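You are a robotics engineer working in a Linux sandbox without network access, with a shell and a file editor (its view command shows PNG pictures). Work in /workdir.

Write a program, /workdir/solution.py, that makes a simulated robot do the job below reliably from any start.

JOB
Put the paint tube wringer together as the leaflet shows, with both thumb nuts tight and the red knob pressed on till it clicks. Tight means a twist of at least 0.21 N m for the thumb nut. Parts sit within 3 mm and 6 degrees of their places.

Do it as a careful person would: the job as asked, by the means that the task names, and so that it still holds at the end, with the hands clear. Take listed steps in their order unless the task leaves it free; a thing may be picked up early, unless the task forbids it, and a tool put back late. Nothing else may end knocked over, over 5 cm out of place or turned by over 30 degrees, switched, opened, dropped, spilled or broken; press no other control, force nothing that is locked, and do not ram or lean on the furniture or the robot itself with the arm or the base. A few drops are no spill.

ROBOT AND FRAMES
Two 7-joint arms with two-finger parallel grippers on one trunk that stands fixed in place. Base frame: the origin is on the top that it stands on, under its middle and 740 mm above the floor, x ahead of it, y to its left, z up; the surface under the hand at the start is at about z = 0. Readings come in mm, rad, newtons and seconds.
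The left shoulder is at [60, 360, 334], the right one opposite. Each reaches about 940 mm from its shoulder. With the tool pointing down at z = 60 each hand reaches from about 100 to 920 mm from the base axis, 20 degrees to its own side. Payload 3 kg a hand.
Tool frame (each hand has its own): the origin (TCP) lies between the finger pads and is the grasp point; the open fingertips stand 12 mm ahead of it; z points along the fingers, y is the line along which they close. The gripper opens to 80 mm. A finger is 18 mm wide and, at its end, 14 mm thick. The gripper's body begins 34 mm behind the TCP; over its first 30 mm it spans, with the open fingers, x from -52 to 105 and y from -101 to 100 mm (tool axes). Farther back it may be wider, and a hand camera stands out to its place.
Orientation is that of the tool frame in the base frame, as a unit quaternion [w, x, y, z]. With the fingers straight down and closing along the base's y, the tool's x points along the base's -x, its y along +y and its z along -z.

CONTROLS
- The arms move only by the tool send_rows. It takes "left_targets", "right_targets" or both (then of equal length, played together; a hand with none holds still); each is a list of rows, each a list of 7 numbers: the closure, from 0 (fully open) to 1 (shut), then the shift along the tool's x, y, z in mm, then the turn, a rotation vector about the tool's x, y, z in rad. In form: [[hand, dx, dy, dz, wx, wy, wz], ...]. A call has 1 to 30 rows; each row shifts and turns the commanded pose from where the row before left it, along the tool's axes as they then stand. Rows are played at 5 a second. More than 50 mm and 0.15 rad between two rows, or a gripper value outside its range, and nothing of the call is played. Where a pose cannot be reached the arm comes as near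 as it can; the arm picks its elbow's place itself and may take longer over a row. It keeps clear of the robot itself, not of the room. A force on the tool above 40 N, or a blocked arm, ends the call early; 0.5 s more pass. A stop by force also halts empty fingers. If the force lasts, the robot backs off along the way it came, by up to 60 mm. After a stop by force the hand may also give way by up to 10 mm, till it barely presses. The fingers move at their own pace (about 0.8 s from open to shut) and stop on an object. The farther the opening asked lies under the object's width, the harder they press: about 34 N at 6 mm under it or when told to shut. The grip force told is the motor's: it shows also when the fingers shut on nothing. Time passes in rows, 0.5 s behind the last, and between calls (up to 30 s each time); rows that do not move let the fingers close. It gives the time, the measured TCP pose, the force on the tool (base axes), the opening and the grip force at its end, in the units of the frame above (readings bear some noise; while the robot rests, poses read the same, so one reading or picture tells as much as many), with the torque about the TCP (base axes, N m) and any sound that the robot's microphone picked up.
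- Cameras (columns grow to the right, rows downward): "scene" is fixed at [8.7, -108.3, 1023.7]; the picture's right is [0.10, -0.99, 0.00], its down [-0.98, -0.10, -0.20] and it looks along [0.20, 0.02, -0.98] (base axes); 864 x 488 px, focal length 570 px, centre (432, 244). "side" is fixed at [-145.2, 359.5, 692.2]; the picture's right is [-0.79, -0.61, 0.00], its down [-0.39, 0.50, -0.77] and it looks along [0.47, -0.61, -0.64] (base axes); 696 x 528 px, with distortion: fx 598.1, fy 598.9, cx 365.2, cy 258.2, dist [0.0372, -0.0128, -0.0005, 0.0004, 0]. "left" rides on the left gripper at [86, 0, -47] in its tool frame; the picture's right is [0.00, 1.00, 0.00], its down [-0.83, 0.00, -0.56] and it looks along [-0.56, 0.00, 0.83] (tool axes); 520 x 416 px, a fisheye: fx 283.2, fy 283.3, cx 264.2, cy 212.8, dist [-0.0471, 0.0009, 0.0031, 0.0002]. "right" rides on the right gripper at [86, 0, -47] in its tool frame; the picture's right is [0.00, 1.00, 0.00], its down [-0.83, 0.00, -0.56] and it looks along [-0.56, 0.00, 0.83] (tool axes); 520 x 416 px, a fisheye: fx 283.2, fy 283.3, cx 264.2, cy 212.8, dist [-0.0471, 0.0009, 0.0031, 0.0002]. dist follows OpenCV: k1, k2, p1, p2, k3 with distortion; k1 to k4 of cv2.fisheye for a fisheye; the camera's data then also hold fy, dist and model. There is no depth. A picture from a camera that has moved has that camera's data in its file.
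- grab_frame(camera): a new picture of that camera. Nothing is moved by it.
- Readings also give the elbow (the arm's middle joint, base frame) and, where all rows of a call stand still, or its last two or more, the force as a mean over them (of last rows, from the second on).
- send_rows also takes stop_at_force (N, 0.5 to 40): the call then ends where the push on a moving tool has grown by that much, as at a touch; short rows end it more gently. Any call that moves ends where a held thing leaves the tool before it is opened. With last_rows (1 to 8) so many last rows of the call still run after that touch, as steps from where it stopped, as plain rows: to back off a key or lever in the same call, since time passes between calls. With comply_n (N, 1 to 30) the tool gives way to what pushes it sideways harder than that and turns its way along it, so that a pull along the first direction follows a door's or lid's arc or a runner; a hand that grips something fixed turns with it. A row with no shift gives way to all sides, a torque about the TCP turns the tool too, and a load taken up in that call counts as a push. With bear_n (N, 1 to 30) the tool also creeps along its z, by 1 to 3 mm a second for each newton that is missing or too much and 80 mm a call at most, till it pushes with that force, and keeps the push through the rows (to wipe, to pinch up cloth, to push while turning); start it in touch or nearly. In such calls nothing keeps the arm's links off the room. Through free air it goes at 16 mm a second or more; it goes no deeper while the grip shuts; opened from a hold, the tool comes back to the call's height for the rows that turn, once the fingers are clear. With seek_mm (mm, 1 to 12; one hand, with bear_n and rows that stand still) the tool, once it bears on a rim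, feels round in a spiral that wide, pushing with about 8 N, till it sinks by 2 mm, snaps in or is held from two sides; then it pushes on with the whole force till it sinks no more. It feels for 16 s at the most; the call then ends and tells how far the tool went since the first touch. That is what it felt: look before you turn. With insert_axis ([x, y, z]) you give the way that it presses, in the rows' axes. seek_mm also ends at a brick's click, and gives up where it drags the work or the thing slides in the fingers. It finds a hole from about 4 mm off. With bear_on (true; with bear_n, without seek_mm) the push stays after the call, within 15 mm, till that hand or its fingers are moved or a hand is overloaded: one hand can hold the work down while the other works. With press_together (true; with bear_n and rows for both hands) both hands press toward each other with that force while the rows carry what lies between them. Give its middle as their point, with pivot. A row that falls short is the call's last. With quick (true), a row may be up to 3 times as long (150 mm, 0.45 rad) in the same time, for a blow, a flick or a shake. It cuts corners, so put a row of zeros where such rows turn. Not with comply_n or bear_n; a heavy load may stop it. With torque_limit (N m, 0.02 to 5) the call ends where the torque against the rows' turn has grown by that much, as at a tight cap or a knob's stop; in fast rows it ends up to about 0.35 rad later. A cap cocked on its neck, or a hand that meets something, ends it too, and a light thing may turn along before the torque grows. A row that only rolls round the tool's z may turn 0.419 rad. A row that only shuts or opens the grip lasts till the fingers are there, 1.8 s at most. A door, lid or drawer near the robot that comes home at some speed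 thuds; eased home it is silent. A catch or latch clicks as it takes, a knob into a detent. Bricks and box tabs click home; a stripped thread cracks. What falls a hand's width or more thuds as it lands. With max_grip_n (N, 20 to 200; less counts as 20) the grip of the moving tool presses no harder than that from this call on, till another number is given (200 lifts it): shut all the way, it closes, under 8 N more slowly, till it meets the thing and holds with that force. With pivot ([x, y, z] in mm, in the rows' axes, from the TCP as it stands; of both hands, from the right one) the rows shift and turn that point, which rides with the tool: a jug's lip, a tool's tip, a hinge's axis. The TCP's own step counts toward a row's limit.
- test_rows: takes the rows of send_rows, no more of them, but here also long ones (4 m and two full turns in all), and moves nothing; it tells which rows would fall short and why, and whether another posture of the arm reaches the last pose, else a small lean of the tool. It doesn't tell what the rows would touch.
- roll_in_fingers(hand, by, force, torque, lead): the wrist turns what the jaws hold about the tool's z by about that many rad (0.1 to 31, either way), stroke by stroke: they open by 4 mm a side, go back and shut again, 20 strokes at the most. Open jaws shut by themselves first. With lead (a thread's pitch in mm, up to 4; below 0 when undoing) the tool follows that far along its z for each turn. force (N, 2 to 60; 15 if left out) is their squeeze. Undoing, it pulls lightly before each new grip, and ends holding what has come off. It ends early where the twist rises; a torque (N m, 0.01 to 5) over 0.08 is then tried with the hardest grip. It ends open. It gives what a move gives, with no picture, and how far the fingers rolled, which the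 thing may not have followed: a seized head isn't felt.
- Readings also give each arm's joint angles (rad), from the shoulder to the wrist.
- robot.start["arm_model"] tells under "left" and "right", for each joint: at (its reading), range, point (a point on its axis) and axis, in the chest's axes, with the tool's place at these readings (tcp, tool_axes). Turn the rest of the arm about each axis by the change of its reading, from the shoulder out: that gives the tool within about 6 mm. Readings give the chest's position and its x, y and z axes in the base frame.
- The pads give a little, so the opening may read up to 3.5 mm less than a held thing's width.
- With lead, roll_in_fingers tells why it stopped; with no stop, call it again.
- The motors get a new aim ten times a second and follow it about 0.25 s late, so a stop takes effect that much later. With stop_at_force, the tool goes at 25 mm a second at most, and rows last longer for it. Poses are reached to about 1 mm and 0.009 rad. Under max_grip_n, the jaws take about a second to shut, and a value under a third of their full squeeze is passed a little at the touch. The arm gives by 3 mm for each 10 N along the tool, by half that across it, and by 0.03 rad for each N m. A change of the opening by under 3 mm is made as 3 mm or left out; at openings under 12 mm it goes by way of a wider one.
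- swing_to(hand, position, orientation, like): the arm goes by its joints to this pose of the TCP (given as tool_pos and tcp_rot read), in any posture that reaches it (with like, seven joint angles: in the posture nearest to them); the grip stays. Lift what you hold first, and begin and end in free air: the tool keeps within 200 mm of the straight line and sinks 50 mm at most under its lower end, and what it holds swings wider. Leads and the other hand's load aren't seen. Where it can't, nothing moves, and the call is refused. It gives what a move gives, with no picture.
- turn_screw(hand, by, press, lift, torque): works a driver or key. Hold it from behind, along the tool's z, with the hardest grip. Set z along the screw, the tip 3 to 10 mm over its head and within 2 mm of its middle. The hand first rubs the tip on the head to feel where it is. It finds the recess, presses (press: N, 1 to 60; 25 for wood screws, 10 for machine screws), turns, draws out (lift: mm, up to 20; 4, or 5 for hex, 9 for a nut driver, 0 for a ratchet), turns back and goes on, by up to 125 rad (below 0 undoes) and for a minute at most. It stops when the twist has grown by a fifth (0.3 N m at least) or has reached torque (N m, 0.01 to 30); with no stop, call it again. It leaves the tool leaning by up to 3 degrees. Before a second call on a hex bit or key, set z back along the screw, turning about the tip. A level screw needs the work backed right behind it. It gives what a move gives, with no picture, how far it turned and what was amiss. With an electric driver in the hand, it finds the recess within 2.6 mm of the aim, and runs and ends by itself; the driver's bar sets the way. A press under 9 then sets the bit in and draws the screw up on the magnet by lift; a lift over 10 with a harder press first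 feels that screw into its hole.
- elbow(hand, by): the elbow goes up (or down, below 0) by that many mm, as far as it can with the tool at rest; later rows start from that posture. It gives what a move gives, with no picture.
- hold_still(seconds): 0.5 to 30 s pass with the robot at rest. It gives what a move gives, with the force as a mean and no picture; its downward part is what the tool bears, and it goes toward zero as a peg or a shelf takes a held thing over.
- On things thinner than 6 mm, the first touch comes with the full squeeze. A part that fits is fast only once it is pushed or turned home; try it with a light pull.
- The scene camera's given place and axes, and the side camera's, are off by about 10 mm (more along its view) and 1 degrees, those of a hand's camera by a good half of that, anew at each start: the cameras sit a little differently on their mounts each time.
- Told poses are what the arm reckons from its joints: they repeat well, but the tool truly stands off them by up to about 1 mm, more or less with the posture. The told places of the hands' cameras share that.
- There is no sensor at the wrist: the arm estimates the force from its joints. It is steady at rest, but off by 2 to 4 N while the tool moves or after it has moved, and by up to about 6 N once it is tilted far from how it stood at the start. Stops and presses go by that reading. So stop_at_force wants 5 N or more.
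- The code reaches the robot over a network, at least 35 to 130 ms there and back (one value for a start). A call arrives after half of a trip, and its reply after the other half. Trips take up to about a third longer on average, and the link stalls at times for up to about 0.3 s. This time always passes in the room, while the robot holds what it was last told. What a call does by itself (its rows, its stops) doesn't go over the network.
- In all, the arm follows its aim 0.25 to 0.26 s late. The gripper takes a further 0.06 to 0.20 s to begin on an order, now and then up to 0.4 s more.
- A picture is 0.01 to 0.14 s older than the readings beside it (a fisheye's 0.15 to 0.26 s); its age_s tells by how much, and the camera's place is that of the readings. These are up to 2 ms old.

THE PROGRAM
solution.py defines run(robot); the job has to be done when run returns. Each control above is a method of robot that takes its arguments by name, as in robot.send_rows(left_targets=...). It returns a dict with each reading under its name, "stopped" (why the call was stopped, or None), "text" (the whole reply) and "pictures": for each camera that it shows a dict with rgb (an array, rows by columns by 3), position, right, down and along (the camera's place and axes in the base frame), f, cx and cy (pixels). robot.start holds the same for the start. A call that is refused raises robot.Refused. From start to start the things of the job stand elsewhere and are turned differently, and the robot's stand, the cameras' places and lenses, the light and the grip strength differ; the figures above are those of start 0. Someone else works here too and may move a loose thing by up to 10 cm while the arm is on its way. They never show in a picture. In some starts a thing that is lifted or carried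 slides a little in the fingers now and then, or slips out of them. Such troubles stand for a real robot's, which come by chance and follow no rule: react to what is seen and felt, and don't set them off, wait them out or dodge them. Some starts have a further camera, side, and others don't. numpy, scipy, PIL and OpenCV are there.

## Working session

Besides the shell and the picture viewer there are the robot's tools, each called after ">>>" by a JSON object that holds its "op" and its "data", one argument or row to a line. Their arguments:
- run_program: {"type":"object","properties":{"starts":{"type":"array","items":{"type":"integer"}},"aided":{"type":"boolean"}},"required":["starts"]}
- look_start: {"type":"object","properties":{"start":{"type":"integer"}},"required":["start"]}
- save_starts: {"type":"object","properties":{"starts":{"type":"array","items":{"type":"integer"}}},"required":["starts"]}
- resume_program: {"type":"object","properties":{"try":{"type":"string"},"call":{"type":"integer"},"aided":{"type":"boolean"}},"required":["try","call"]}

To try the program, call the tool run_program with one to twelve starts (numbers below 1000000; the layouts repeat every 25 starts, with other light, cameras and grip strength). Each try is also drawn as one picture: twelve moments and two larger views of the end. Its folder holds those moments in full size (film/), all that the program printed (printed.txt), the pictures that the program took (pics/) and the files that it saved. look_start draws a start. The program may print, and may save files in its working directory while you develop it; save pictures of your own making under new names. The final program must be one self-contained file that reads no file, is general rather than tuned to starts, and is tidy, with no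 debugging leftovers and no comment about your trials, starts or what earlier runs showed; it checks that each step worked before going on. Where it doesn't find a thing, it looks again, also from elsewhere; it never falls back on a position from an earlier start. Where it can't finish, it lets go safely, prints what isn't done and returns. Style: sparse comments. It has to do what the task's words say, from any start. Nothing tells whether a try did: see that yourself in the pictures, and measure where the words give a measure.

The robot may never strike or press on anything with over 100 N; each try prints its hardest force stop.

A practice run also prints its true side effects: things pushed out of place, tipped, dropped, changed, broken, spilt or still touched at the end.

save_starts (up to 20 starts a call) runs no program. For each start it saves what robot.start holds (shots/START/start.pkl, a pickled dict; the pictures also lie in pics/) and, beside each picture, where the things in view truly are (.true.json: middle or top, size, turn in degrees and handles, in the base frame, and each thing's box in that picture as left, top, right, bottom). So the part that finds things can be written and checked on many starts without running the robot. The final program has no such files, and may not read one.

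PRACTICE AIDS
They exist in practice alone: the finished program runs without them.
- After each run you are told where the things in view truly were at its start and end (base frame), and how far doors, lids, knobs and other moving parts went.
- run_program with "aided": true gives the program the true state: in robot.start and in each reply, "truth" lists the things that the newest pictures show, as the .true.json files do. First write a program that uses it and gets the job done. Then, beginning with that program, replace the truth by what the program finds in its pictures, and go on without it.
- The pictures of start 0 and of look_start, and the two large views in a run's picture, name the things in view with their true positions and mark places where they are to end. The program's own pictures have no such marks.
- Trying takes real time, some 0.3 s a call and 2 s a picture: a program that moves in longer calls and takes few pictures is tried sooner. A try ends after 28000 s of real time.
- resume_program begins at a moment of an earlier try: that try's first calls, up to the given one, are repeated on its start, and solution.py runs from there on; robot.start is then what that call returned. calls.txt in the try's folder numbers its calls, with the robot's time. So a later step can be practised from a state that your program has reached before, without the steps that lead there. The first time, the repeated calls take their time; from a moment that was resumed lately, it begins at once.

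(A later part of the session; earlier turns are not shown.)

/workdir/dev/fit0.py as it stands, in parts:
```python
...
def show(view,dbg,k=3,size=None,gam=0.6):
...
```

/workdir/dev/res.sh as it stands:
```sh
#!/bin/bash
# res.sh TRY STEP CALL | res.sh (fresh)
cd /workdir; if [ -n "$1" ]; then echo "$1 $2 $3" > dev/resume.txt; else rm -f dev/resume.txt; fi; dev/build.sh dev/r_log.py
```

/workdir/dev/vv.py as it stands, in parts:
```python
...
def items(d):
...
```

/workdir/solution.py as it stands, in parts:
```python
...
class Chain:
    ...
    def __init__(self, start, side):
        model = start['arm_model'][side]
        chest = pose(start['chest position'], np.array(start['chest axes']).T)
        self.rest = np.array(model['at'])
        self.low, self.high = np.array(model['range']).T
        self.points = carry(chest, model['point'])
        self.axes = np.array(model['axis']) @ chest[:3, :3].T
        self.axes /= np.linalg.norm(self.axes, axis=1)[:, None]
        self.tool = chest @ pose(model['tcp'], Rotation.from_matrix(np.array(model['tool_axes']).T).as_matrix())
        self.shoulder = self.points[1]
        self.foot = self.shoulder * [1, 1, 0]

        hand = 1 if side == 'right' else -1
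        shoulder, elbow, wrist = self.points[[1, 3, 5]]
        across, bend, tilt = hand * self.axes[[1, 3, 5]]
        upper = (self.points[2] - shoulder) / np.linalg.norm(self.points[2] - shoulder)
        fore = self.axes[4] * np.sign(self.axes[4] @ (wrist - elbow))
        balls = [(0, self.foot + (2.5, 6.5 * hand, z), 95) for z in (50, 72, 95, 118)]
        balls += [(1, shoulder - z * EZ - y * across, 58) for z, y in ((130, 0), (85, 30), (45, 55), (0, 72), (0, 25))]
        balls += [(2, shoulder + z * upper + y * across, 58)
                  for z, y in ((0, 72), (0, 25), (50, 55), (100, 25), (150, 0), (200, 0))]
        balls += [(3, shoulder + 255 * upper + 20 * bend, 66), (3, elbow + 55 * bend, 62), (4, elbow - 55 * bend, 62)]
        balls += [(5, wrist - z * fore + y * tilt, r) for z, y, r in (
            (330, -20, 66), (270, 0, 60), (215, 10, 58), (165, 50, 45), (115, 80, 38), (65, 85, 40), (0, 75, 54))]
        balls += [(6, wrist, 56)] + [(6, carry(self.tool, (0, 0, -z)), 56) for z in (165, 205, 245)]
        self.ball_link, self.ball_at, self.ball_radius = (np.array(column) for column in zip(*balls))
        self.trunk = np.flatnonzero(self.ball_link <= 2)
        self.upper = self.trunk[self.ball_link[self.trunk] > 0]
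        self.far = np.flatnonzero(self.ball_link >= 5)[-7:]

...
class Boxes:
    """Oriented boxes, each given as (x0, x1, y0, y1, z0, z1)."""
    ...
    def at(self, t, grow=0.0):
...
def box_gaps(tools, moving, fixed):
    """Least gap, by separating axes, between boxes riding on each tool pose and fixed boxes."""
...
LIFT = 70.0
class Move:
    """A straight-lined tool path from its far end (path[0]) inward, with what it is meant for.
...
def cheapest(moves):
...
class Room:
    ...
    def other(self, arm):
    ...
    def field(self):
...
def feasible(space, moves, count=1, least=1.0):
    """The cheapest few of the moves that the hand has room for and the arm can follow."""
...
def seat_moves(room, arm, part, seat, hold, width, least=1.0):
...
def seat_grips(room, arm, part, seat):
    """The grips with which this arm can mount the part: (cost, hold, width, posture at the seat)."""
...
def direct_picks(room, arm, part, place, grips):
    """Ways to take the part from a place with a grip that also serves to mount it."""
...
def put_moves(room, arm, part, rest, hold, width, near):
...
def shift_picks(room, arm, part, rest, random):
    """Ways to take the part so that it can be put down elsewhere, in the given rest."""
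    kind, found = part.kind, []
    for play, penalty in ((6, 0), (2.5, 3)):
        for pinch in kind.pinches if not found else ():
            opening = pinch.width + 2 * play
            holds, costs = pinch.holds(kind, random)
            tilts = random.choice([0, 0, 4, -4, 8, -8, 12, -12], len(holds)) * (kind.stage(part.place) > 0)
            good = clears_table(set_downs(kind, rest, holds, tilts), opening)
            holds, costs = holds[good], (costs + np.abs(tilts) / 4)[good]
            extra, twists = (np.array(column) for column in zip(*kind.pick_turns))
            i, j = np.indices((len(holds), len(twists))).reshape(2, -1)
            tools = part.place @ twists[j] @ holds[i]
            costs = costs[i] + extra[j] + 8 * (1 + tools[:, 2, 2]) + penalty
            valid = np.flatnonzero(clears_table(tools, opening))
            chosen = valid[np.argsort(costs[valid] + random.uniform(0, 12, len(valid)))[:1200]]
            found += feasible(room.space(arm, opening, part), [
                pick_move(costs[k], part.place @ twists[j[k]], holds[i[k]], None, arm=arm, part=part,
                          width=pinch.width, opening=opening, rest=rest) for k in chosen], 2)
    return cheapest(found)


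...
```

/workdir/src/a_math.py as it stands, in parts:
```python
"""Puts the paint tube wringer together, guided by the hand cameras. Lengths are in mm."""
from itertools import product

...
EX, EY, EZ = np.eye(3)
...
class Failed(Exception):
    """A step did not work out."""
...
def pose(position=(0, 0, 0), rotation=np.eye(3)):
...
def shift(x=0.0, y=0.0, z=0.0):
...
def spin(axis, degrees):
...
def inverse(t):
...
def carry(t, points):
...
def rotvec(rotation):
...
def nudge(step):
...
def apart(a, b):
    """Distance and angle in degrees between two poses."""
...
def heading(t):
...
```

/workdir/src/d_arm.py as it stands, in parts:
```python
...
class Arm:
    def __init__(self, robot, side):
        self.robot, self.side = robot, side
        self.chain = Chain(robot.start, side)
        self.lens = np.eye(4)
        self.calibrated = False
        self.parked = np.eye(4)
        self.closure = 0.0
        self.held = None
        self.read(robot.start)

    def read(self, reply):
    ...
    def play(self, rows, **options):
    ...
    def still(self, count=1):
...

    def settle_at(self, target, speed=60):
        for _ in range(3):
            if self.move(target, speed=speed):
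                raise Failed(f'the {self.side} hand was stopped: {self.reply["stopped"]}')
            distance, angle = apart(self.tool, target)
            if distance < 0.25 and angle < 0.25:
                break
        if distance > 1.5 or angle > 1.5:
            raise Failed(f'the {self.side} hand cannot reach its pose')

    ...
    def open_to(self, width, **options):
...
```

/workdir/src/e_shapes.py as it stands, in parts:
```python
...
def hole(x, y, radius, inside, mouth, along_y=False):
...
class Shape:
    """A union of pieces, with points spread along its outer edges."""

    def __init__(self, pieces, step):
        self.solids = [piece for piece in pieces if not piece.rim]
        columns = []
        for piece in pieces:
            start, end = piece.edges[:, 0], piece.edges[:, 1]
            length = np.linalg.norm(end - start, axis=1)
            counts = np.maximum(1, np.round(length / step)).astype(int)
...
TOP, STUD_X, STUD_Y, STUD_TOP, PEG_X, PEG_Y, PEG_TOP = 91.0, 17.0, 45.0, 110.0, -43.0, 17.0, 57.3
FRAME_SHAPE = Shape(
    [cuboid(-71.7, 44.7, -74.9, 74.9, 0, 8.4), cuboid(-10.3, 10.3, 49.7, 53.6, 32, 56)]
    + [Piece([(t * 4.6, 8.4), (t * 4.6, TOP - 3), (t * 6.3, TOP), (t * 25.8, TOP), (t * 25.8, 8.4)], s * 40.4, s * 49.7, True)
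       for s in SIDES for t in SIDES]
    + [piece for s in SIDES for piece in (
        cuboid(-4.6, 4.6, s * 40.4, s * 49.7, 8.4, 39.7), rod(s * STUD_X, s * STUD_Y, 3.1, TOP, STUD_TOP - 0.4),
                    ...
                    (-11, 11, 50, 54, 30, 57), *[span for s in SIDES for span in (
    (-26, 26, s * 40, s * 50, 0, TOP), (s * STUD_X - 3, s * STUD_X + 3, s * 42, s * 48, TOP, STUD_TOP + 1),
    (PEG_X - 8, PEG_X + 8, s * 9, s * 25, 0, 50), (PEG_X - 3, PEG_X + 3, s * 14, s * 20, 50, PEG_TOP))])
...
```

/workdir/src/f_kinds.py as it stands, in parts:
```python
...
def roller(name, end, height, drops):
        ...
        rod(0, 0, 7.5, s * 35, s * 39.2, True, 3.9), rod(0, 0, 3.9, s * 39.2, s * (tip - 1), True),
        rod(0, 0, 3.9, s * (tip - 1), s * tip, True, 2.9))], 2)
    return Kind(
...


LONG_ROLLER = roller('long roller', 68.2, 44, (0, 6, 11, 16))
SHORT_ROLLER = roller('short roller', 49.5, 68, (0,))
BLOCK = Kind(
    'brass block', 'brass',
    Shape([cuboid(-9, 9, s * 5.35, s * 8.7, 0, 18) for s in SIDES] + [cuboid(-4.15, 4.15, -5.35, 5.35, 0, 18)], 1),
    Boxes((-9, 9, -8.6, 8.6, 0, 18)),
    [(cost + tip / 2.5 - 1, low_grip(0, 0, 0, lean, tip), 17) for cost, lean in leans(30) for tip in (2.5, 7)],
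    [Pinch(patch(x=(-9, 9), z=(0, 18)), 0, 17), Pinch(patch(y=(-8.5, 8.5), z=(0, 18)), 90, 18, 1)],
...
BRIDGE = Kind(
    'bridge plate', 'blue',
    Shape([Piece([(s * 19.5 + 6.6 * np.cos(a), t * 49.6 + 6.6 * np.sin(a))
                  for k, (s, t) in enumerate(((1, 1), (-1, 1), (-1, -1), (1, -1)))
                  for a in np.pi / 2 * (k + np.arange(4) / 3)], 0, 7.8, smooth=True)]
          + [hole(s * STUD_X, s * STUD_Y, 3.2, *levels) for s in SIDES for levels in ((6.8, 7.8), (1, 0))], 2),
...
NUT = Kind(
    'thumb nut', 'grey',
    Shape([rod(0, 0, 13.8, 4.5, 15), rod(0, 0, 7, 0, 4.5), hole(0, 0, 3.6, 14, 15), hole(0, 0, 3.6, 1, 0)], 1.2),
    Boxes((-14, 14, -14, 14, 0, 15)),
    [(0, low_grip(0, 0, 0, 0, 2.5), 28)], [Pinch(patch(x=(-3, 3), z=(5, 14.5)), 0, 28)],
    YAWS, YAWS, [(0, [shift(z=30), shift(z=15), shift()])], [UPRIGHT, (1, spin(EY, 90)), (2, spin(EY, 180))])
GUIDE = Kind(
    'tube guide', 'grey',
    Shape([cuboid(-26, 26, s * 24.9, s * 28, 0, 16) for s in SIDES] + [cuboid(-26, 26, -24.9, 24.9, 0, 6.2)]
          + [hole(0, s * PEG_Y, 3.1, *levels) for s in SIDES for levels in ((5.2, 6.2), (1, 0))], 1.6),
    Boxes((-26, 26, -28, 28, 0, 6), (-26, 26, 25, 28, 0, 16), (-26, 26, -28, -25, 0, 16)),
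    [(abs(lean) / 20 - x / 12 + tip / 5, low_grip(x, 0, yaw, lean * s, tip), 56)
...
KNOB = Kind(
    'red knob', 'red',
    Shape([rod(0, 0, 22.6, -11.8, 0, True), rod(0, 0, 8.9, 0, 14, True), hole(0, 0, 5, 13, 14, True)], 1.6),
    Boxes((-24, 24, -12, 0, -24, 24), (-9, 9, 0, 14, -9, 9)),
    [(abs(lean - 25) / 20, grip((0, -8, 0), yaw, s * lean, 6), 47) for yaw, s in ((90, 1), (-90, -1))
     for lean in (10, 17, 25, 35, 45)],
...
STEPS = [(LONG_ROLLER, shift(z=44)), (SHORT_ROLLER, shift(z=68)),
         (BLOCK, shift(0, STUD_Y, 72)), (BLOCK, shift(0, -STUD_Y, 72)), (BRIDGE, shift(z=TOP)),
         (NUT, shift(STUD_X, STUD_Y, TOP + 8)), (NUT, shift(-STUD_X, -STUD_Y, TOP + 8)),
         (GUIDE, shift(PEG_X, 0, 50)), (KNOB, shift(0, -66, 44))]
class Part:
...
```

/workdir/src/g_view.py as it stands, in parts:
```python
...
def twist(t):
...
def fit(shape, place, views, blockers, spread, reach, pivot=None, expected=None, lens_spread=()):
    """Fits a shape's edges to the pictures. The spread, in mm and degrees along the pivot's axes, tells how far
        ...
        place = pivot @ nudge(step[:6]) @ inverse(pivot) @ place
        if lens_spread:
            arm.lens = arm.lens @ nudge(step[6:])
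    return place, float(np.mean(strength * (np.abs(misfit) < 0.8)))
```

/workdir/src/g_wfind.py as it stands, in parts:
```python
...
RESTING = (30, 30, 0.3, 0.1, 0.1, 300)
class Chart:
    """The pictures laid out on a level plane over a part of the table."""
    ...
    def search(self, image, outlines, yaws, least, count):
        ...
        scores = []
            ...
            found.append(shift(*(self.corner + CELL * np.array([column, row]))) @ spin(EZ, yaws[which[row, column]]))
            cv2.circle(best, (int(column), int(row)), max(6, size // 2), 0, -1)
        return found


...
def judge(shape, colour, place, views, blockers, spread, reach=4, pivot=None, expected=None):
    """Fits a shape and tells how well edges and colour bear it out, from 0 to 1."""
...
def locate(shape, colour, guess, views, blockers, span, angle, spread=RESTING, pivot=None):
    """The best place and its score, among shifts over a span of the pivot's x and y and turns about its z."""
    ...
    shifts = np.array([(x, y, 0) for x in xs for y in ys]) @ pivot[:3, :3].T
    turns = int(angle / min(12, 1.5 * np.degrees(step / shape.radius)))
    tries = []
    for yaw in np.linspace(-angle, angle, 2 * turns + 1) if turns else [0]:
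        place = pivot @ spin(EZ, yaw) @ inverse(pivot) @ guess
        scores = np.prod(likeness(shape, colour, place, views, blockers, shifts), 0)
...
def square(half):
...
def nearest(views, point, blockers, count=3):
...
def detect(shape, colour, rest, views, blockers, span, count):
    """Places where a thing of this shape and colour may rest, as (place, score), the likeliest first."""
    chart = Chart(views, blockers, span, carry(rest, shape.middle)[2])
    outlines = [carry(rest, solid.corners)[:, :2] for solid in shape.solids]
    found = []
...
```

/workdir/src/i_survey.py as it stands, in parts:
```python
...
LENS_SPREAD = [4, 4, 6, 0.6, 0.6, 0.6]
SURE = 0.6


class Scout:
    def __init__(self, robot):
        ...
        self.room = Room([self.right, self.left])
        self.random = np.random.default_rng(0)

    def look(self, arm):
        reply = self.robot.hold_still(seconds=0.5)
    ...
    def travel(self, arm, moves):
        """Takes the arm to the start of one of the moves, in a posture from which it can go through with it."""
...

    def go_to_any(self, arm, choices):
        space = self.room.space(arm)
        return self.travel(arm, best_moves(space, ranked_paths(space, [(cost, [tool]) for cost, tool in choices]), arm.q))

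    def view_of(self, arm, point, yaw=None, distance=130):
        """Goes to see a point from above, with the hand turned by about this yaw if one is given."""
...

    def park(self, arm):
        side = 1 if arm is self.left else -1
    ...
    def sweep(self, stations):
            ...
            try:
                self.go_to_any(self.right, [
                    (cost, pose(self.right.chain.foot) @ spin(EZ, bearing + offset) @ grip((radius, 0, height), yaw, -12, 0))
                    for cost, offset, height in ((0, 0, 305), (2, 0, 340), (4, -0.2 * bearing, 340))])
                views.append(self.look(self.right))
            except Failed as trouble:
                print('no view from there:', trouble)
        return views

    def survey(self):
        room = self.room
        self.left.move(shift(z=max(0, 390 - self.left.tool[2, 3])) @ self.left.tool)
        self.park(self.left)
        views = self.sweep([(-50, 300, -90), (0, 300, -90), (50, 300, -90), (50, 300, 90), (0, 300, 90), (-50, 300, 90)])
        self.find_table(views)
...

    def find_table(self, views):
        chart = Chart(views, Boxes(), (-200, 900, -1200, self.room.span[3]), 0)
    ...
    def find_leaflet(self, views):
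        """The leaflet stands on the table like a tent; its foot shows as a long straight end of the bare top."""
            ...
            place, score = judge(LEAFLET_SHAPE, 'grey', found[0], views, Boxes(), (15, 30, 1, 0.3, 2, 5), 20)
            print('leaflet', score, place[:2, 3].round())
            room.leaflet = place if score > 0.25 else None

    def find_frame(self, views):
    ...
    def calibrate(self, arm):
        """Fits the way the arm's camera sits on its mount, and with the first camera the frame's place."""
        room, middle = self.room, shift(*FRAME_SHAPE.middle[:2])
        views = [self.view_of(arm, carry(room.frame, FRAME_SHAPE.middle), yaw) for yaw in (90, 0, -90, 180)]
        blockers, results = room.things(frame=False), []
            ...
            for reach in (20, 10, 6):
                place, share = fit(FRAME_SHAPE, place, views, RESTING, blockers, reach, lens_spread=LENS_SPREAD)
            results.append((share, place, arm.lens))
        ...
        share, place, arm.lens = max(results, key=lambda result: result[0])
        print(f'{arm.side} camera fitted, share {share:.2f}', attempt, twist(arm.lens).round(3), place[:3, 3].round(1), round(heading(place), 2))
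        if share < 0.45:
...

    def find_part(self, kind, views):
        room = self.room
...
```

```bash
cd /workdir; python - <<'E'
p='src/e_shapes.py'; s=open(p).read()
s=s.replace('''    """A union of pieces, with points spread along its outer edges."""

    def __init__(self, pieces, step):
''','''    """A union of pieces, with points spread along its outer edges. A turn about its axis does not show."""

    def __init__(self, pieces, step, axis=None):
        self.axis = axis
''')
s=s.replace('''    (-26, 26, s * 40, s * 50, 0, TOP), (s * STUD_X''','''    (-26, -4.5, s * 40, s * 50, 0, TOP), (4.5, 26, s * 40, s * 50, 0, TOP), (-5, 5, s * 40, s * 50, 0, 40),
    (s * STUD_X''')
open(p,'w').write(s)
p='src/f_kinds.py'; s=open(p).read()
s=s.replace("True, 2.9))], 2)","True, 2.9))], 2, EY)").replace("hole(0, 0, 3.6, 1, 0)], 1.2)","hole(0, 0, 3.6, 1, 0)], 1.2, EZ)").replace("13, 14, True)], 1.6)","13, 14, True)], 1.6, EY)")
open(p,'w').write(s)
p='src/g_view.py'; s=open(p).read()
s=s.replace('''        if lens_spread:
            arm.lens''','''        if shape.axis is not None:
            place = place @ nudge(np.r_[0, 0, 0, shape.axis * (twist(inverse(place) @ expected)[3:] @ shape.axis)])
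        if lens_spread:
            arm.lens''')
open(p,'w').write(s)
p='src/g_wfind.py'; s=open(p).read()
s=s.replace('''    turns = int(angle / min(12, 1.5 * np.degrees(step / shape.radius)))
''','''    turns = int(angle / min(12, 1.5 * np.degrees(step / shape.radius)))
    if shape.axis is not None and abs(pivot[:3, 2] @ guess[:3, :3] @ shape.axis) > 0.9:
        turns = 0
''')
s=s.replace("cv2.circle(best, (int(column), int(row)), max(6, size // 2), 0, -1)","cv2.circle(best, (int(column), int(row)), max(11, int(0.6 * size)), 0, -1)")
s=s.replace('''    chart = Chart(views, blockers, span, carry(rest, shape.middle)[2])
    outlines''','''    rest = shift(*-carry(rest, shape.middle)[:2]) @ rest
    chart = Chart(views, blockers, span, carry(rest, shape.middle)[2])
    outlines''')
open(p,'w').write(s)
p='src/d_arm.py'; s=open(p).read()
s=s.replace('''        self.held = None
''','''        self.held = self.in_hand = self.as_taken = self.held_width = None
        self.way_out = []
''')
s=s.replace('''    def settle_at(''','''    def feel_to(self, target, force=8.0):
        """Goes on gently, and fails at a touch well short of the target."""
        self.way_out.append(self.tool)
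        if self.move(target, speed=50, stop_at_force=force) and apart(self.tool, target)[0] > 2.5:
            raise Failed(f'the {self.side} hand met something on its way')

    def back_out(self):
        while self.way_out:
            target = self.way_out.pop()
            if self.move(target, speed=50, stop_at_force=15):
                self.move(target, speed=25, stop_at_force=25)

    def settle_at(''')
open(p,'w').write(s)

p='src/i_survey.py'; s=open(p).read()
s=s.replace('''SURE = 0.6
''','''SWEEP = [(-50, 300, -90), (0, 300, -90), (50, 300, -90), (50, 300, 90), (0, 300, 90), (-50, 300, 90)]
SEARCH_ORDER = (LONG_ROLLER, SHORT_ROLLER, KNOB, BRIDGE, GUIDE, BLOCK, NUT)
FAINT, SURE, CERTAIN = 0.3, 0.55, 0.66
''')
s=s.replace('''        self.random = np.random.default_rng(0)
''','''        self.random = np.random.default_rng(0)
        self.tumbled = set()
''')
s=s.replace('''    def go_to_any(self, arm, choices):
        space = self.room.space(arm)
        return self.travel(arm, best_moves(space, ranked_paths(space, [(cost, [tool]) for cost, tool in choices]), arm.q))
''','''    def go_to_any(self, arm, choices):
        self.travel(arm, feasible(self.room.space(arm), [Move(cost, [tool], arm.q) for cost, tool in choices], 3, 8))
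''')
s=s.replace('''    def park(self, arm):''','''    def views_of(self, arm, point, yaws, distance=130):
        views = []
        for yaw in yaws:
            with contextlib.suppress(Failed):
                views.append(self.view_of(arm, point, yaw, distance))
        return views

    def park(self, arm):''')
s=s.replace('''            try:
                self.go_to_any(self.right, [''','''            with contextlib.suppress(Failed):
                self.go_to_any(self.right, [''').replace('''            except Failed as trouble:
                print('no view from there:', trouble)
''','')
old=s[s.index("        views = self.sweep([(-50"):s.index("    def find_table(")]
s=s.replace(old,'''        views = self.sweep(SWEEP)
        self.find_table(views)
        self.find_leaflet(views)
        views += self.find_frame(views)
        self.find_table(views)
        self.find_leaflet(views)
        self.search(views)

''').replace("        room = self.room\n        self.left.move","        self.left.move")
s=s.replace("fit(FRAME_SHAPE, place, views, RESTING, blockers, reach, lens_spread=LENS_SPREAD)","fit(FRAME_SHAPE, place, views, blockers, (15, 15, 0.7, 0.3, 0.3, 20), reach, lens_spread=LENS_SPREAD)")
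s=s.replace("views = [self.view_of(arm, carry(room.frame, FRAME_SHAPE.middle), yaw) for yaw in (90, 0, -90, 180)]","views = self.views_of(arm, carry(room.frame, FRAME_SHAPE.middle), (90, 0, -90, 180))\n        if len(views) < 2:\n            raise Failed(f'the {arm.side} camera cannot get over the frame')")
s=s.replace("place[:3, 3].round(1), round(heading(place), 2))","place[:3, 3].round(1), round(heading(place), 2))  # dbg").replace("place[:2, 3].round())\n","place[:2, 3].round())  # dbg\n")
s=s[:s.index("    def find_part(")]+'''    def missing(self):
        needed, known = [kind for kind, _ in STEPS], [part.kind for part in self.room.parts]
        return [kind for kind in SEARCH_ORDER for _ in range(needed.count(kind) - known.count(kind))]

    def search(self, views):
        """Brings the places of the loose parts up to date, looking on from elsewhere for those that are missing."""
        room = self.room
        room.surveyed = False
        for part in [part for part in room.parts if not part.mounted]:
            kind, blockers = part.kind, room.things(part)
            near = nearest(views, carry(part.place, kind.shape.middle), blockers)
            if near:
                place, score = locate(kind.shape, kind.colour, part.place, near, blockers, square(6), 8)
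                self.note(part, place) if score > CERTAIN else room.parts.remove(part)
        for lap in range(5):
            for kind in self.missing():
                self.find_part(kind, views, lap > 0 or kind in self.tumbled)
            if not self.missing() or lap == 4:
                break
            views = views[-12:] + self.sweep([(bearing + self.random.uniform(-12, 12), self.random.uniform(280, 400),
                                               self.random.choice([-140, -90, -45, 0, 45, 90, 140]))
                                              for bearing in range(-80, 101, 36)])
        room.surveyed = True

    def find_part(self, kind, views, any_rest):
        room = self.room
        rests = [kind.stocked] + [rest for _, rest in kind.rests if any_rest and rest is not kind.stocked]
        things, solid = room.things(), room.things(holders=False)
        found = [result for rest in rests for result in detect(kind.shape, kind.colour, rest, views, things, room.field(), 4)]
        print(kind.name, [(round(float(score), 2), *place[:2, 3].round().tolist()) for place, score in sorted(found, key=lambda result: -result[1])[:3]])  # dbg
        tried = []
        for place, score in sorted(found, key=lambda result: -result[1]):
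            middle = carry(place, kind.shape.middle)
            if score < FAINT or len(tried) == 3:
                return
            if box_gaps(place[None], kind.boxes, solid)[0] < -10 or any(np.linalg.norm(middle - other) < 25 for other in tried):
                continue
            tried.append(middle)
            if score < CERTAIN or any_rest:
                place, score = self.examine(kind, middle, rests)
            if score > SURE and box_gaps(place[None], kind.boxes, solid)[0] > -4:
                room.parts.append(Part(kind, place))
                return self.note(room.parts[-1], place)

    def examine(self, kind, point, rests):
        """Looks closely from two sides to tell in which rest, and where exactly, a part lies."""
        views, blockers = self.views_of(self.right, point, (50, -70), 100), self.room.things(holders=False)
        rests = rests + [shift(z=8) @ rest for rest in rests if len(rests) > 1]
        results = [locate(kind.shape, kind.colour, shift(*(point - carry(rest, kind.shape.middle))[:2]) @ rest,
                          views, blockers, square(13), 180) for rest in rests if views]
        print('  examined', [round(float(score), 2) for _, score in results])  # dbg
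        return max(results, key=lambda result: result[1], default=(None, 0))

    def note(self, part, place):
        room, height = self.room, place[2, 3]
        part.place = place
        level = shift(*place[:3, 3]) @ spin(EZ, heading(place))
        if part.kind is LONG_ROLLER and 22 < height < 27:
            room.cradle = level @ shift(-28)
        elif part.kind is SHORT_ROLLER and 22 < height < 27 and room.cradle is not None:
            room.cradle = level @ spin(EZ, 180 * (level[:3, 0] @ room.cradle[:3, 0] < 0)) @ shift(28)
        elif part.kind is KNOB and 26 < height < 32:
            room.chock = level


'''
open(p,'w').write(s)
p='src/a_math.py'; s=open(p).read()
s=s.replace("from itertools import product","import contextlib\nfrom itertools import product"); open(p,'w').write(s)
E
cat > src/j_job.py <<'E'
# ---------------------------------------------------------------- the job

TORQUE = 0.35
PITCH = 1.0


def plane_along(point, normal, direction):
    """Axes at a point with z along the normal and y as near as can be to the direction."""
    x = np.cross(direction, normal)
    x /= np.linalg.norm(x)
    return pose(point, np.array([x, np.cross(normal, x), normal]).T)


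class Job(Scout):
    def choose(self, kind, seat):
        """The best way to take a part of this kind: straight for its seat, or else to put it down more handily."""
        room = self.room
        parts = [part for part in room.parts if part.kind is kind and not part.mounted]
        if not parts:
            raise Failed(f'no {kind.name} is in sight')
        self.grips, picks = {}, []
        for arm, toll in ((self.right, 0), (self.left, 3)):
            self.park(room.other(arm))
            self.grips[arm] = [(cost + toll, *rest) for cost, *rest in seat_grips(room, arm, parts[0], seat)]
            for part in parts:
                picks += direct_picks(room, arm, part, part.place, self.grips[arm])
            if picks and cheapest(picks)[0].cost < 11:
                return cheapest(picks)
        for arm, toll in ((self.right, 8), (self.left, 10)):
            for part in parts:
                stage = kind.stage(part.place)
                rest = next(rest for lower, rest in kind.rests if lower == max(stage - 1, 0))
                for move in shift_picks(room, arm, part, rest, self.random):
                    move.cost += toll + 10 * stage
                    picks.append(move)
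        if not picks:
            raise Failed(f'no hand can get at the {kind.name}')
        return cheapest(picks)

    def take(self, picks):
        room, arm = self.room, picks[0].arm
        self.park(room.other(arm))
        if not arm.calibrated:
            self.calibrate(arm)
        picks = [move for move in picks if move.arm is arm and move.opening == picks[0].opening]
        arm.open_to(picks[0].opening)
        move = self.travel(arm, picks)
        part, kind, blockers = move.part, move.part.kind, room.things(move.part, holders=False)
        self.focus = part.place[:3, 3]
        print(kind.name, arm.side, 'direct' if move.rest is None else 'shift', round(move.cost, 1), 'at', arm.reply['clock'])  # dbg

        views = [self.look(arm)]
        place, score = locate(kind.shape, kind.colour, move.place, views, blockers, square(10), 12)
        print(f'  above: {score:.2f}', twist(inverse(move.place) @ place).round(2))  # dbg
        if score < SURE:
            raise Failed(f'the {kind.name} is not where it was')
        self.note(part, place)
        arm.settle_at(shift(z=LIFT) @ place @ move.hold)
        arm.feel_to(place @ move.hold)
        views.append(self.look(arm))
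        before = place  # dbg
        place, score = judge(kind.shape, kind.colour, place, views, blockers, (2, 2, 1.5, 0.3, 0.3, 3), 6)
        print(f'  down: {score:.2f}', twist(inverse(before) @ place).round(2))  # dbg
        if score < SURE - 0.1:
            raise Failed(f'the {kind.name} is not between the fingers')
        if apart(arm.tool, place @ move.hold)[0] > 0.5:
            arm.move(place @ move.hold, speed=25, stop_at_force=8)

        arm.in_hand = arm.as_taken = inverse(arm.tool) @ place
        arm.open_to(0)
        arm.play(arm.still(2))
        if not -5 < arm.width - move.width < 3 or arm.width < 1:
            raise Failed(f'the fingers did not close well on the {kind.name}')
        arm.held, arm.held_width = part, arm.width
        arm.back_out()
        self.check_grip(arm)
        return move

    def check_grip(self, arm):
        if arm.width < arm.held_width - min(4, arm.held_width / 2):
            raise Failed(f'the {arm.held.kind.name} slipped out of the fingers')

    def inspect_load(self, arm, view):
        """Finds how the held part sits in the fingers, where it may have slid or turned."""
        self.check_grip(arm)
        kind, tool = arm.held.kind, view.tool
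        pivot = plane_along(carry(tool, (0, 0, 5)), tool[:3, 1], -EZ)
        place, score = locate(kind.shape, kind.colour, tool @ arm.as_taken, [view], Boxes(), (-2, 2, -2, 12), 14,
                              (0.7, 4, 1.2, 0.8, 0.8, 5), pivot)
        arm.in_hand = inverse(tool) @ place
        print(f'  in hand: {score:.2f}', (arm.in_hand[:3, 3] - arm.as_taken[:3, 3]).round(1), np.degrees(rotvec(arm.in_hand[:3, :3] @ arm.as_taken[:3, :3].T)).round(1), 'width', arm.width, end='')  # dbg
        if score < FAINT:
            arm.in_hand = arm.as_taken
            raise Failed(f'the {kind.name} has moved in the fingers')

    def align(self, arm, seat):
        """Places the held part and the frame from one picture, and returns the frame's place."""
        room, view = self.room, self.look(arm)
        self.inspect_load(arm, view)
        blockers = room.things(frame=False) + arm.held.kind.boxes.at(arm.tool @ arm.in_hand, 1.5)
        frame, share = fit(FRAME_SHAPE, room.frame, [view], blockers, (1.5, 1.5, 1.5, 0.2, 0.2, 0.4), 4, room.frame @ seat)
        print(f'  frame: {share:.2f}', twist(inverse(room.frame) @ frame)[:3].round(1))  # dbg
        return frame if share > 0.3 else room.frame

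    def let_go(self, arm, play=6):
        arm.open_to(min(arm.width + 1 + play, 80))
        arm.play(arm.still(2))
        arm.held = None

    def put_down(self, arm, rest, seat=None):
        room, part = self.room, arm.held
        kind = part.kind
        moves = put_moves(room, arm, part, rest, inverse(arm.in_hand), arm.width, arm.q)
        if seat is not None and kind.stage(rest) == 0:
            for move in moves[:12]:
                onward = [pick.cost for each, grips in self.grips.items()
                          for pick in direct_picks(room, each, part, move.place, grips)]
                move.cost += min(onward, default=30)
            moves = cheapest(moves[:12])
        move = self.travel(arm, moves)
        place = move.path[-1] @ arm.in_hand
        with contextlib.suppress(Failed):
            self.inspect_load(arm, self.look(arm))
        self.check_grip(arm)
        arm.way_out.append(arm.tool)
        arm.move(shift(z=-2) @ place @ inverse(arm.in_hand), speed=50, stop_at_force=6)
        print('  put down', (arm.tool @ arm.in_hand - place)[:3, 3].round(1), move.place[:3, 3].round())  # dbg
        self.let_go(arm, 8)
        arm.back_out()
        part.place, self.focus = move.place, move.place[:3, 3]
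        view = self.look(arm)
        place, score = locate(kind.shape, kind.colour, part.place, [view], room.things(part), square(10), 15)
        print(f'  lies: {score:.2f}', twist(inverse(part.place) @ place).round(2))  # dbg
        if score < CERTAIN:
            self.tumbled.add(kind)
            raise Failed(f'the {kind.name} does not lie as it was put down')
        part.place = place

    def mount(self, arm, seat):
        room, part = self.room, arm.held
        kind = part.kind
        move = self.travel(arm, seat_moves(room, arm, part, seat, inverse(arm.in_hand), arm.width + 1, 0))
        *approach, release = [inverse(room.frame) @ tool @ arm.in_hand for tool in move.path]
        frame = self.align(arm, seat)
        for place in approach[1:]:
            arm.feel_to(frame @ place @ inverse(arm.in_hand))
        frame = self.align(arm, seat)
        arm.settle_at(frame @ approach[-1] @ inverse(arm.in_hand), 20)
        arm.way_out.append(arm.tool)
        target = frame @ release @ inverse(arm.in_hand)
        way = frame[:3, :3] @ (release - approach[-1])[:3, 3]
        way /= np.linalg.norm(way)
        if kind is NUT:
            self.screw_on(arm, target, way)
        elif kind is KNOB:
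            self.press_on(arm, target, way)
        else:
            self.slide_in(arm, target, way, 0 if apart(release, seat)[0] > 2 else 2)
        self.let_go(arm)
        arm.back_out()
        part.place = room.frame @ seat @ inverse(pose(rotation=seat[:3, :3])) @ pose(rotation=release[:3, :3])
        self.confirm(arm, part, way)

    def slide_in(self, arm, target, way, beyond):
        def short():
            return (target - arm.tool)[:3, 3] @ way

        for _ in range(4):
            before = short()
            arm.move(shift(*(short() + beyond) * way) @ arm.tool, speed=15, stop_at_force=14)
            print('  in:', bool(arm.reply['stopped']), (arm.tool - target)[:3, 3].round(1), arm.force)  # dbg
            self.check_grip(arm)
            if short() > 1.5 and before - short() < 1:
                arm.play(arm.still(10), bear_n=12, seek_mm=3, insert_axis=(way @ arm.tool[:3, :3]).tolist())
                print('  seek:', (arm.tool - target)[:3, 3].round(1), tail(arm))  # dbg
            if short() < 1.5:
                return
        if short() > 4:
            raise Failed(f'the {arm.held.kind.name} does not go in')

    def screw_on(self, arm, target, way):
        arm.move(target, speed=15, stop_at_force=6)
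        print('  touch:', (arm.tool - target)[:3, 3].round(1), arm.force)  # dbg
        for _ in range(5):
            arm.read(self.robot.roll_in_fingers(hand=arm.side, by=31, lead=PITCH, torque=TORQUE))
            print('  roll:', (arm.tool - target)[:3, 3].round(1), arm.width, tail(arm))  # dbg
            if arm.reply['stopped']:
                break

    def press_on(self, arm, target, way):
        arm.move(target, speed=15, stop_at_force=8)
        print('  touch:', (arm.tool - target)[:3, 3].round(1), arm.force, tail(arm))  # dbg
        arm.play(arm.still(10), bear_n=28, seek_mm=3, insert_axis=(way @ arm.tool[:3, :3]).tolist())
        print('  press:', (arm.tool - target)[:3, 3].round(1), arm.force, tail(arm))  # dbg

    def confirm(self, arm, part, way):
        """Checks by sight that a part has come to rest in its seat."""
        room, kind, seated = self.room, part.kind, part.place
        middle, blockers = carry(seated, kind.shape.middle), room.things(part)
        pivot, views = plane_along(middle, room.frame[:3, 0], -way), [self.look(arm)]
        for again in (True, False):
            place, score = locate(kind.shape, kind.colour, seated, views, blockers, (-1, 1, -2, 22), 10, (1, 6, 0.7, 1, 2, 4), pivot)
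            distance, angle = apart(place, seated)
            print(f'  seated: {score:.2f}', (place - seated)[:3, 3].round(1), round(angle, 1))  # dbg
            if score > SURE - 0.1 and distance < 2.8 and angle < 5:
                part.mounted = True
                return
            if again:
                views += self.views_of(arm, middle, (0, 130, -130), 110)
        part.place, self.focus = place, middle
        self.tumbled.add(kind)
        raise Failed(f'the {kind.name} does not sit in its place')

    def recover(self):
        """Gets the hands empty and clear, and takes stock of the table anew."""
        room = self.room
        for arm in room.arms:
            arm.read(self.robot.hold_still(seconds=0.5))
            if arm.held:
                try:
                    self.check_grip(arm)
                    arm.back_out()
                    kind = arm.held.kind
                    self.put_down(arm, max(kind.rests, key=lambda rest: rest[1][2, :3] @ (arm.tool @ arm.in_hand)[2, :3])[1])
                except Failed:
                    if arm.held:
                        self.focus = arm.tool[:3, 3]
                        self.tumbled.add(arm.held.kind)
                        room.parts.remove(arm.held)
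                        self.let_go(arm)
            elif arm.closure == 1:
                self.let_go(arm)
            arm.back_out()
        self.park(self.left)
        room.surveyed = False
        self.search(self.views_of(self.right, self.focus * [1, 1, 0], (0, 110, -110), 190))

    def step(self, kind, seat):
        for _ in range(10):
            try:
                move = self.take(self.choose(kind, seat))
                if move.rest is None:
                    return self.mount(move.arm, seat)
                self.put_down(move.arm, move.rest, seat)
            except Failed as trouble:
                print(trouble)
                self.recover()
        raise Failed(f'the {kind.name} could not be mounted')


def tail(arm):  # dbg
    return arm.reply['text'].split('chest axes')[-1].split('\n', 1)[-1].replace('\n', ' | ')[:400]  # dbg
  # dbg
  # dbg
def run(robot):
    job = Job(robot)
    job.survey()
    for kind, seat in STEPS:
        job.step(kind, seat)
    job.park(job.left)
    job.park(job.right)
E
sed -i 's/        self.tumbled = set()/        self.tumbled = set()\n        self.focus = self.right.tool[:3, 3]/' src/i_survey.py; dev/res.sh; python -m pyflakes solution.py 2>&1 | head
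```

```text
python3.13: No module named pyflakes
```

>>> {"op": "run_program", "data": {
  "starts": [20],
  "aided": true
}}

```text
start 20: the program crashed; ended at 6348 s after 3158 calls; force stops 1, the hardest at 40 N; side effects: none; picture: runs/019_start20/film.png
truly, at the start (base frame, mm): long axle roller middle [133.0, -167.0, 24.0], turned -27.0 degrees; short axle roller middle [87.0, -133.0, 24.0], turned -27.0 degrees; brass pressure block middle [239.0, -562.0, 9.0], turned -129.0 degrees; brass pressure block middle [282.0, -523.0, 9.0], turned 65.0 degrees; bridge plate middle [316.0, -434.0, 4.0], turned -82.0 degrees; tube guide middle [420.0, -252.0, 8.0], turned -94.0 degrees; thumb nut middle [160.0, -561.0, 8.0], turned -29.0 degrees; thumb nut middle [117.0, -624.0, 8.0], turned -155.0 degrees; red hand knob middle [263.0, -11.0, 29.0], turned 76.0 degrees; wringer leaflet middle [594.0, -209.0, 133.0], turned -99.0 degrees; wheel chock middle [266.0, 2.0, 12.0], turned -104.0 degrees
truly, at the end (base frame, mm): long axle roller middle [310.0, -260.0, 44.0], turned 0.0 degrees; short axle roller middle [310.0, -250.0, 68.0], turned 0.0 degrees; brass pressure block middle [310.0, -295.0, 81.0], turned -90.0 degrees; brass pressure block middle [310.0, -205.0, 81.0], turned 90.0 degrees; bridge plate middle [310.0, -250.0, 95.0], turned -90.0 degrees; tube guide middle [420.0, -252.0, 8.0], turned -94.0 degrees; thumb nut middle [160.0, -561.0, 8.0], turned -29.0 degrees; thumb nut middle [117.0, -624.0, 8.0], turned -155.0 degrees; red hand knob middle [263.0, -11.0, 29.0], turned 76.0 degrees; pink mold half middle [306.0, 508.0, 13.0], turned -87.0 degrees; mold board middle [310.0, 680.0, 45.0], turned -90.0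 degrees; blue mold half middle [216.0, 508.0, 10.0], turned -87.0 degrees; pressure plate middle [399.0, 455.0, 5.0], turned -92.0 degrees; wooden wedge middle [255.0, 428.0, 8.0], turned -87.0 degrees
[]
  examined []
no thumb nut is in sight
R R R Traceback (most recent call last):
  File "solution.py", line 1592, in step
    move = self.take(self.choose(kind, seat))
                     ~~~~~~~~~~~^^^^^^^^^^^^
  File "solution.py", line 1371, in choose
    raise Failed(f'no {kind.name} is in sight')
<run_path>.Failed: no thumb nut is in sight

During handling of the above exception, another exception occurred:

Traceback (most recent call last):
  File "solution.py", line 1661, in run
    if not _os.path.exists('/workdir/dev/resume.txt'): return _run(spy)
                                                              ~~~~^^^^^
  File "solution.py", line 1610, in run
    job.step(kind, seat)
    ~~~~~~~~^^^^^^^^^^^^
  File "solution.py", line 1655, in _saved
    return _step(self, kind, seat)
  File "solution.py", line 1598, in step
    self.recover()
    ~~~~~~~~~~~~^^
  File "solution.py", line 1587, in recover
    self.search(self.views_of(self.right, self.focus * [1, 1, 0], (0, 110, -110), 190))
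    ~~~~~~~~~~~^^^^^^^^^^^^^^^^^^^^^^^^^^^^^^^^^^^^^^^^^^^^^^^^^^^^^^^^^^^^^^^^^^^^^^^^
  File "solution.py", line 1303, in search
    self.find_part(kind, views, lap > 0 or kind in self.tumbled)
    ~~~~~~~~~~~~~~^^^^^^^^^^^^^^^^^^^^^^^^^^^^^^^^^^^^^^^^^^^^^^
  File "solution.py", line 1315, in find_part
    found = [result for rest in rests for result in detect(kind.shape, kind.colour, rest, views, things, room.field(), 4)]
                                                    ~~~~~~^^^^^^^^^^^^^^^^^^^^^^^^^^^^^^^^^^^^^^^^^^^^^^^^^^^^^^^^^^^^^^^
  File "solution.py", line 955, in detect
    for guess in chart.search(chart.blend(colour), outlines, range(0, 360, 15), 0.25, count):
                 ~~~~~~~~~~~~^^^^^^^^^^^^^^^^^^^^^^^^^^^^^^^^^^^^^^^^^^^^^^^^^^^^^^^^^^^^^^^
  File "solution.py", line 899, in search
    scores.append(cv2.filter2D(image, -1, fill / fill.sum() - around / around.sum(), borderType=cv2.BORDER_REPLICATE))
                  ~~~~~~~~~~~~^^^^^^^^^^^^^^^^^^^^^^^^^^^^^^^^^^^^^^^^^^^^^^^^^^^^^^^^^^^^^^^^^^^^^^^^^^^^^^^^^^^^^^^
cv2.error: OpenCV(4.12.0) :-1: error: (-5:Bad argument) in function 'filter2D'
> Overload resolution failed:
>  - src is not a numpy array, neither a scalar
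>  - Expected Ptr<cv::UMat> for argument 'src'
```

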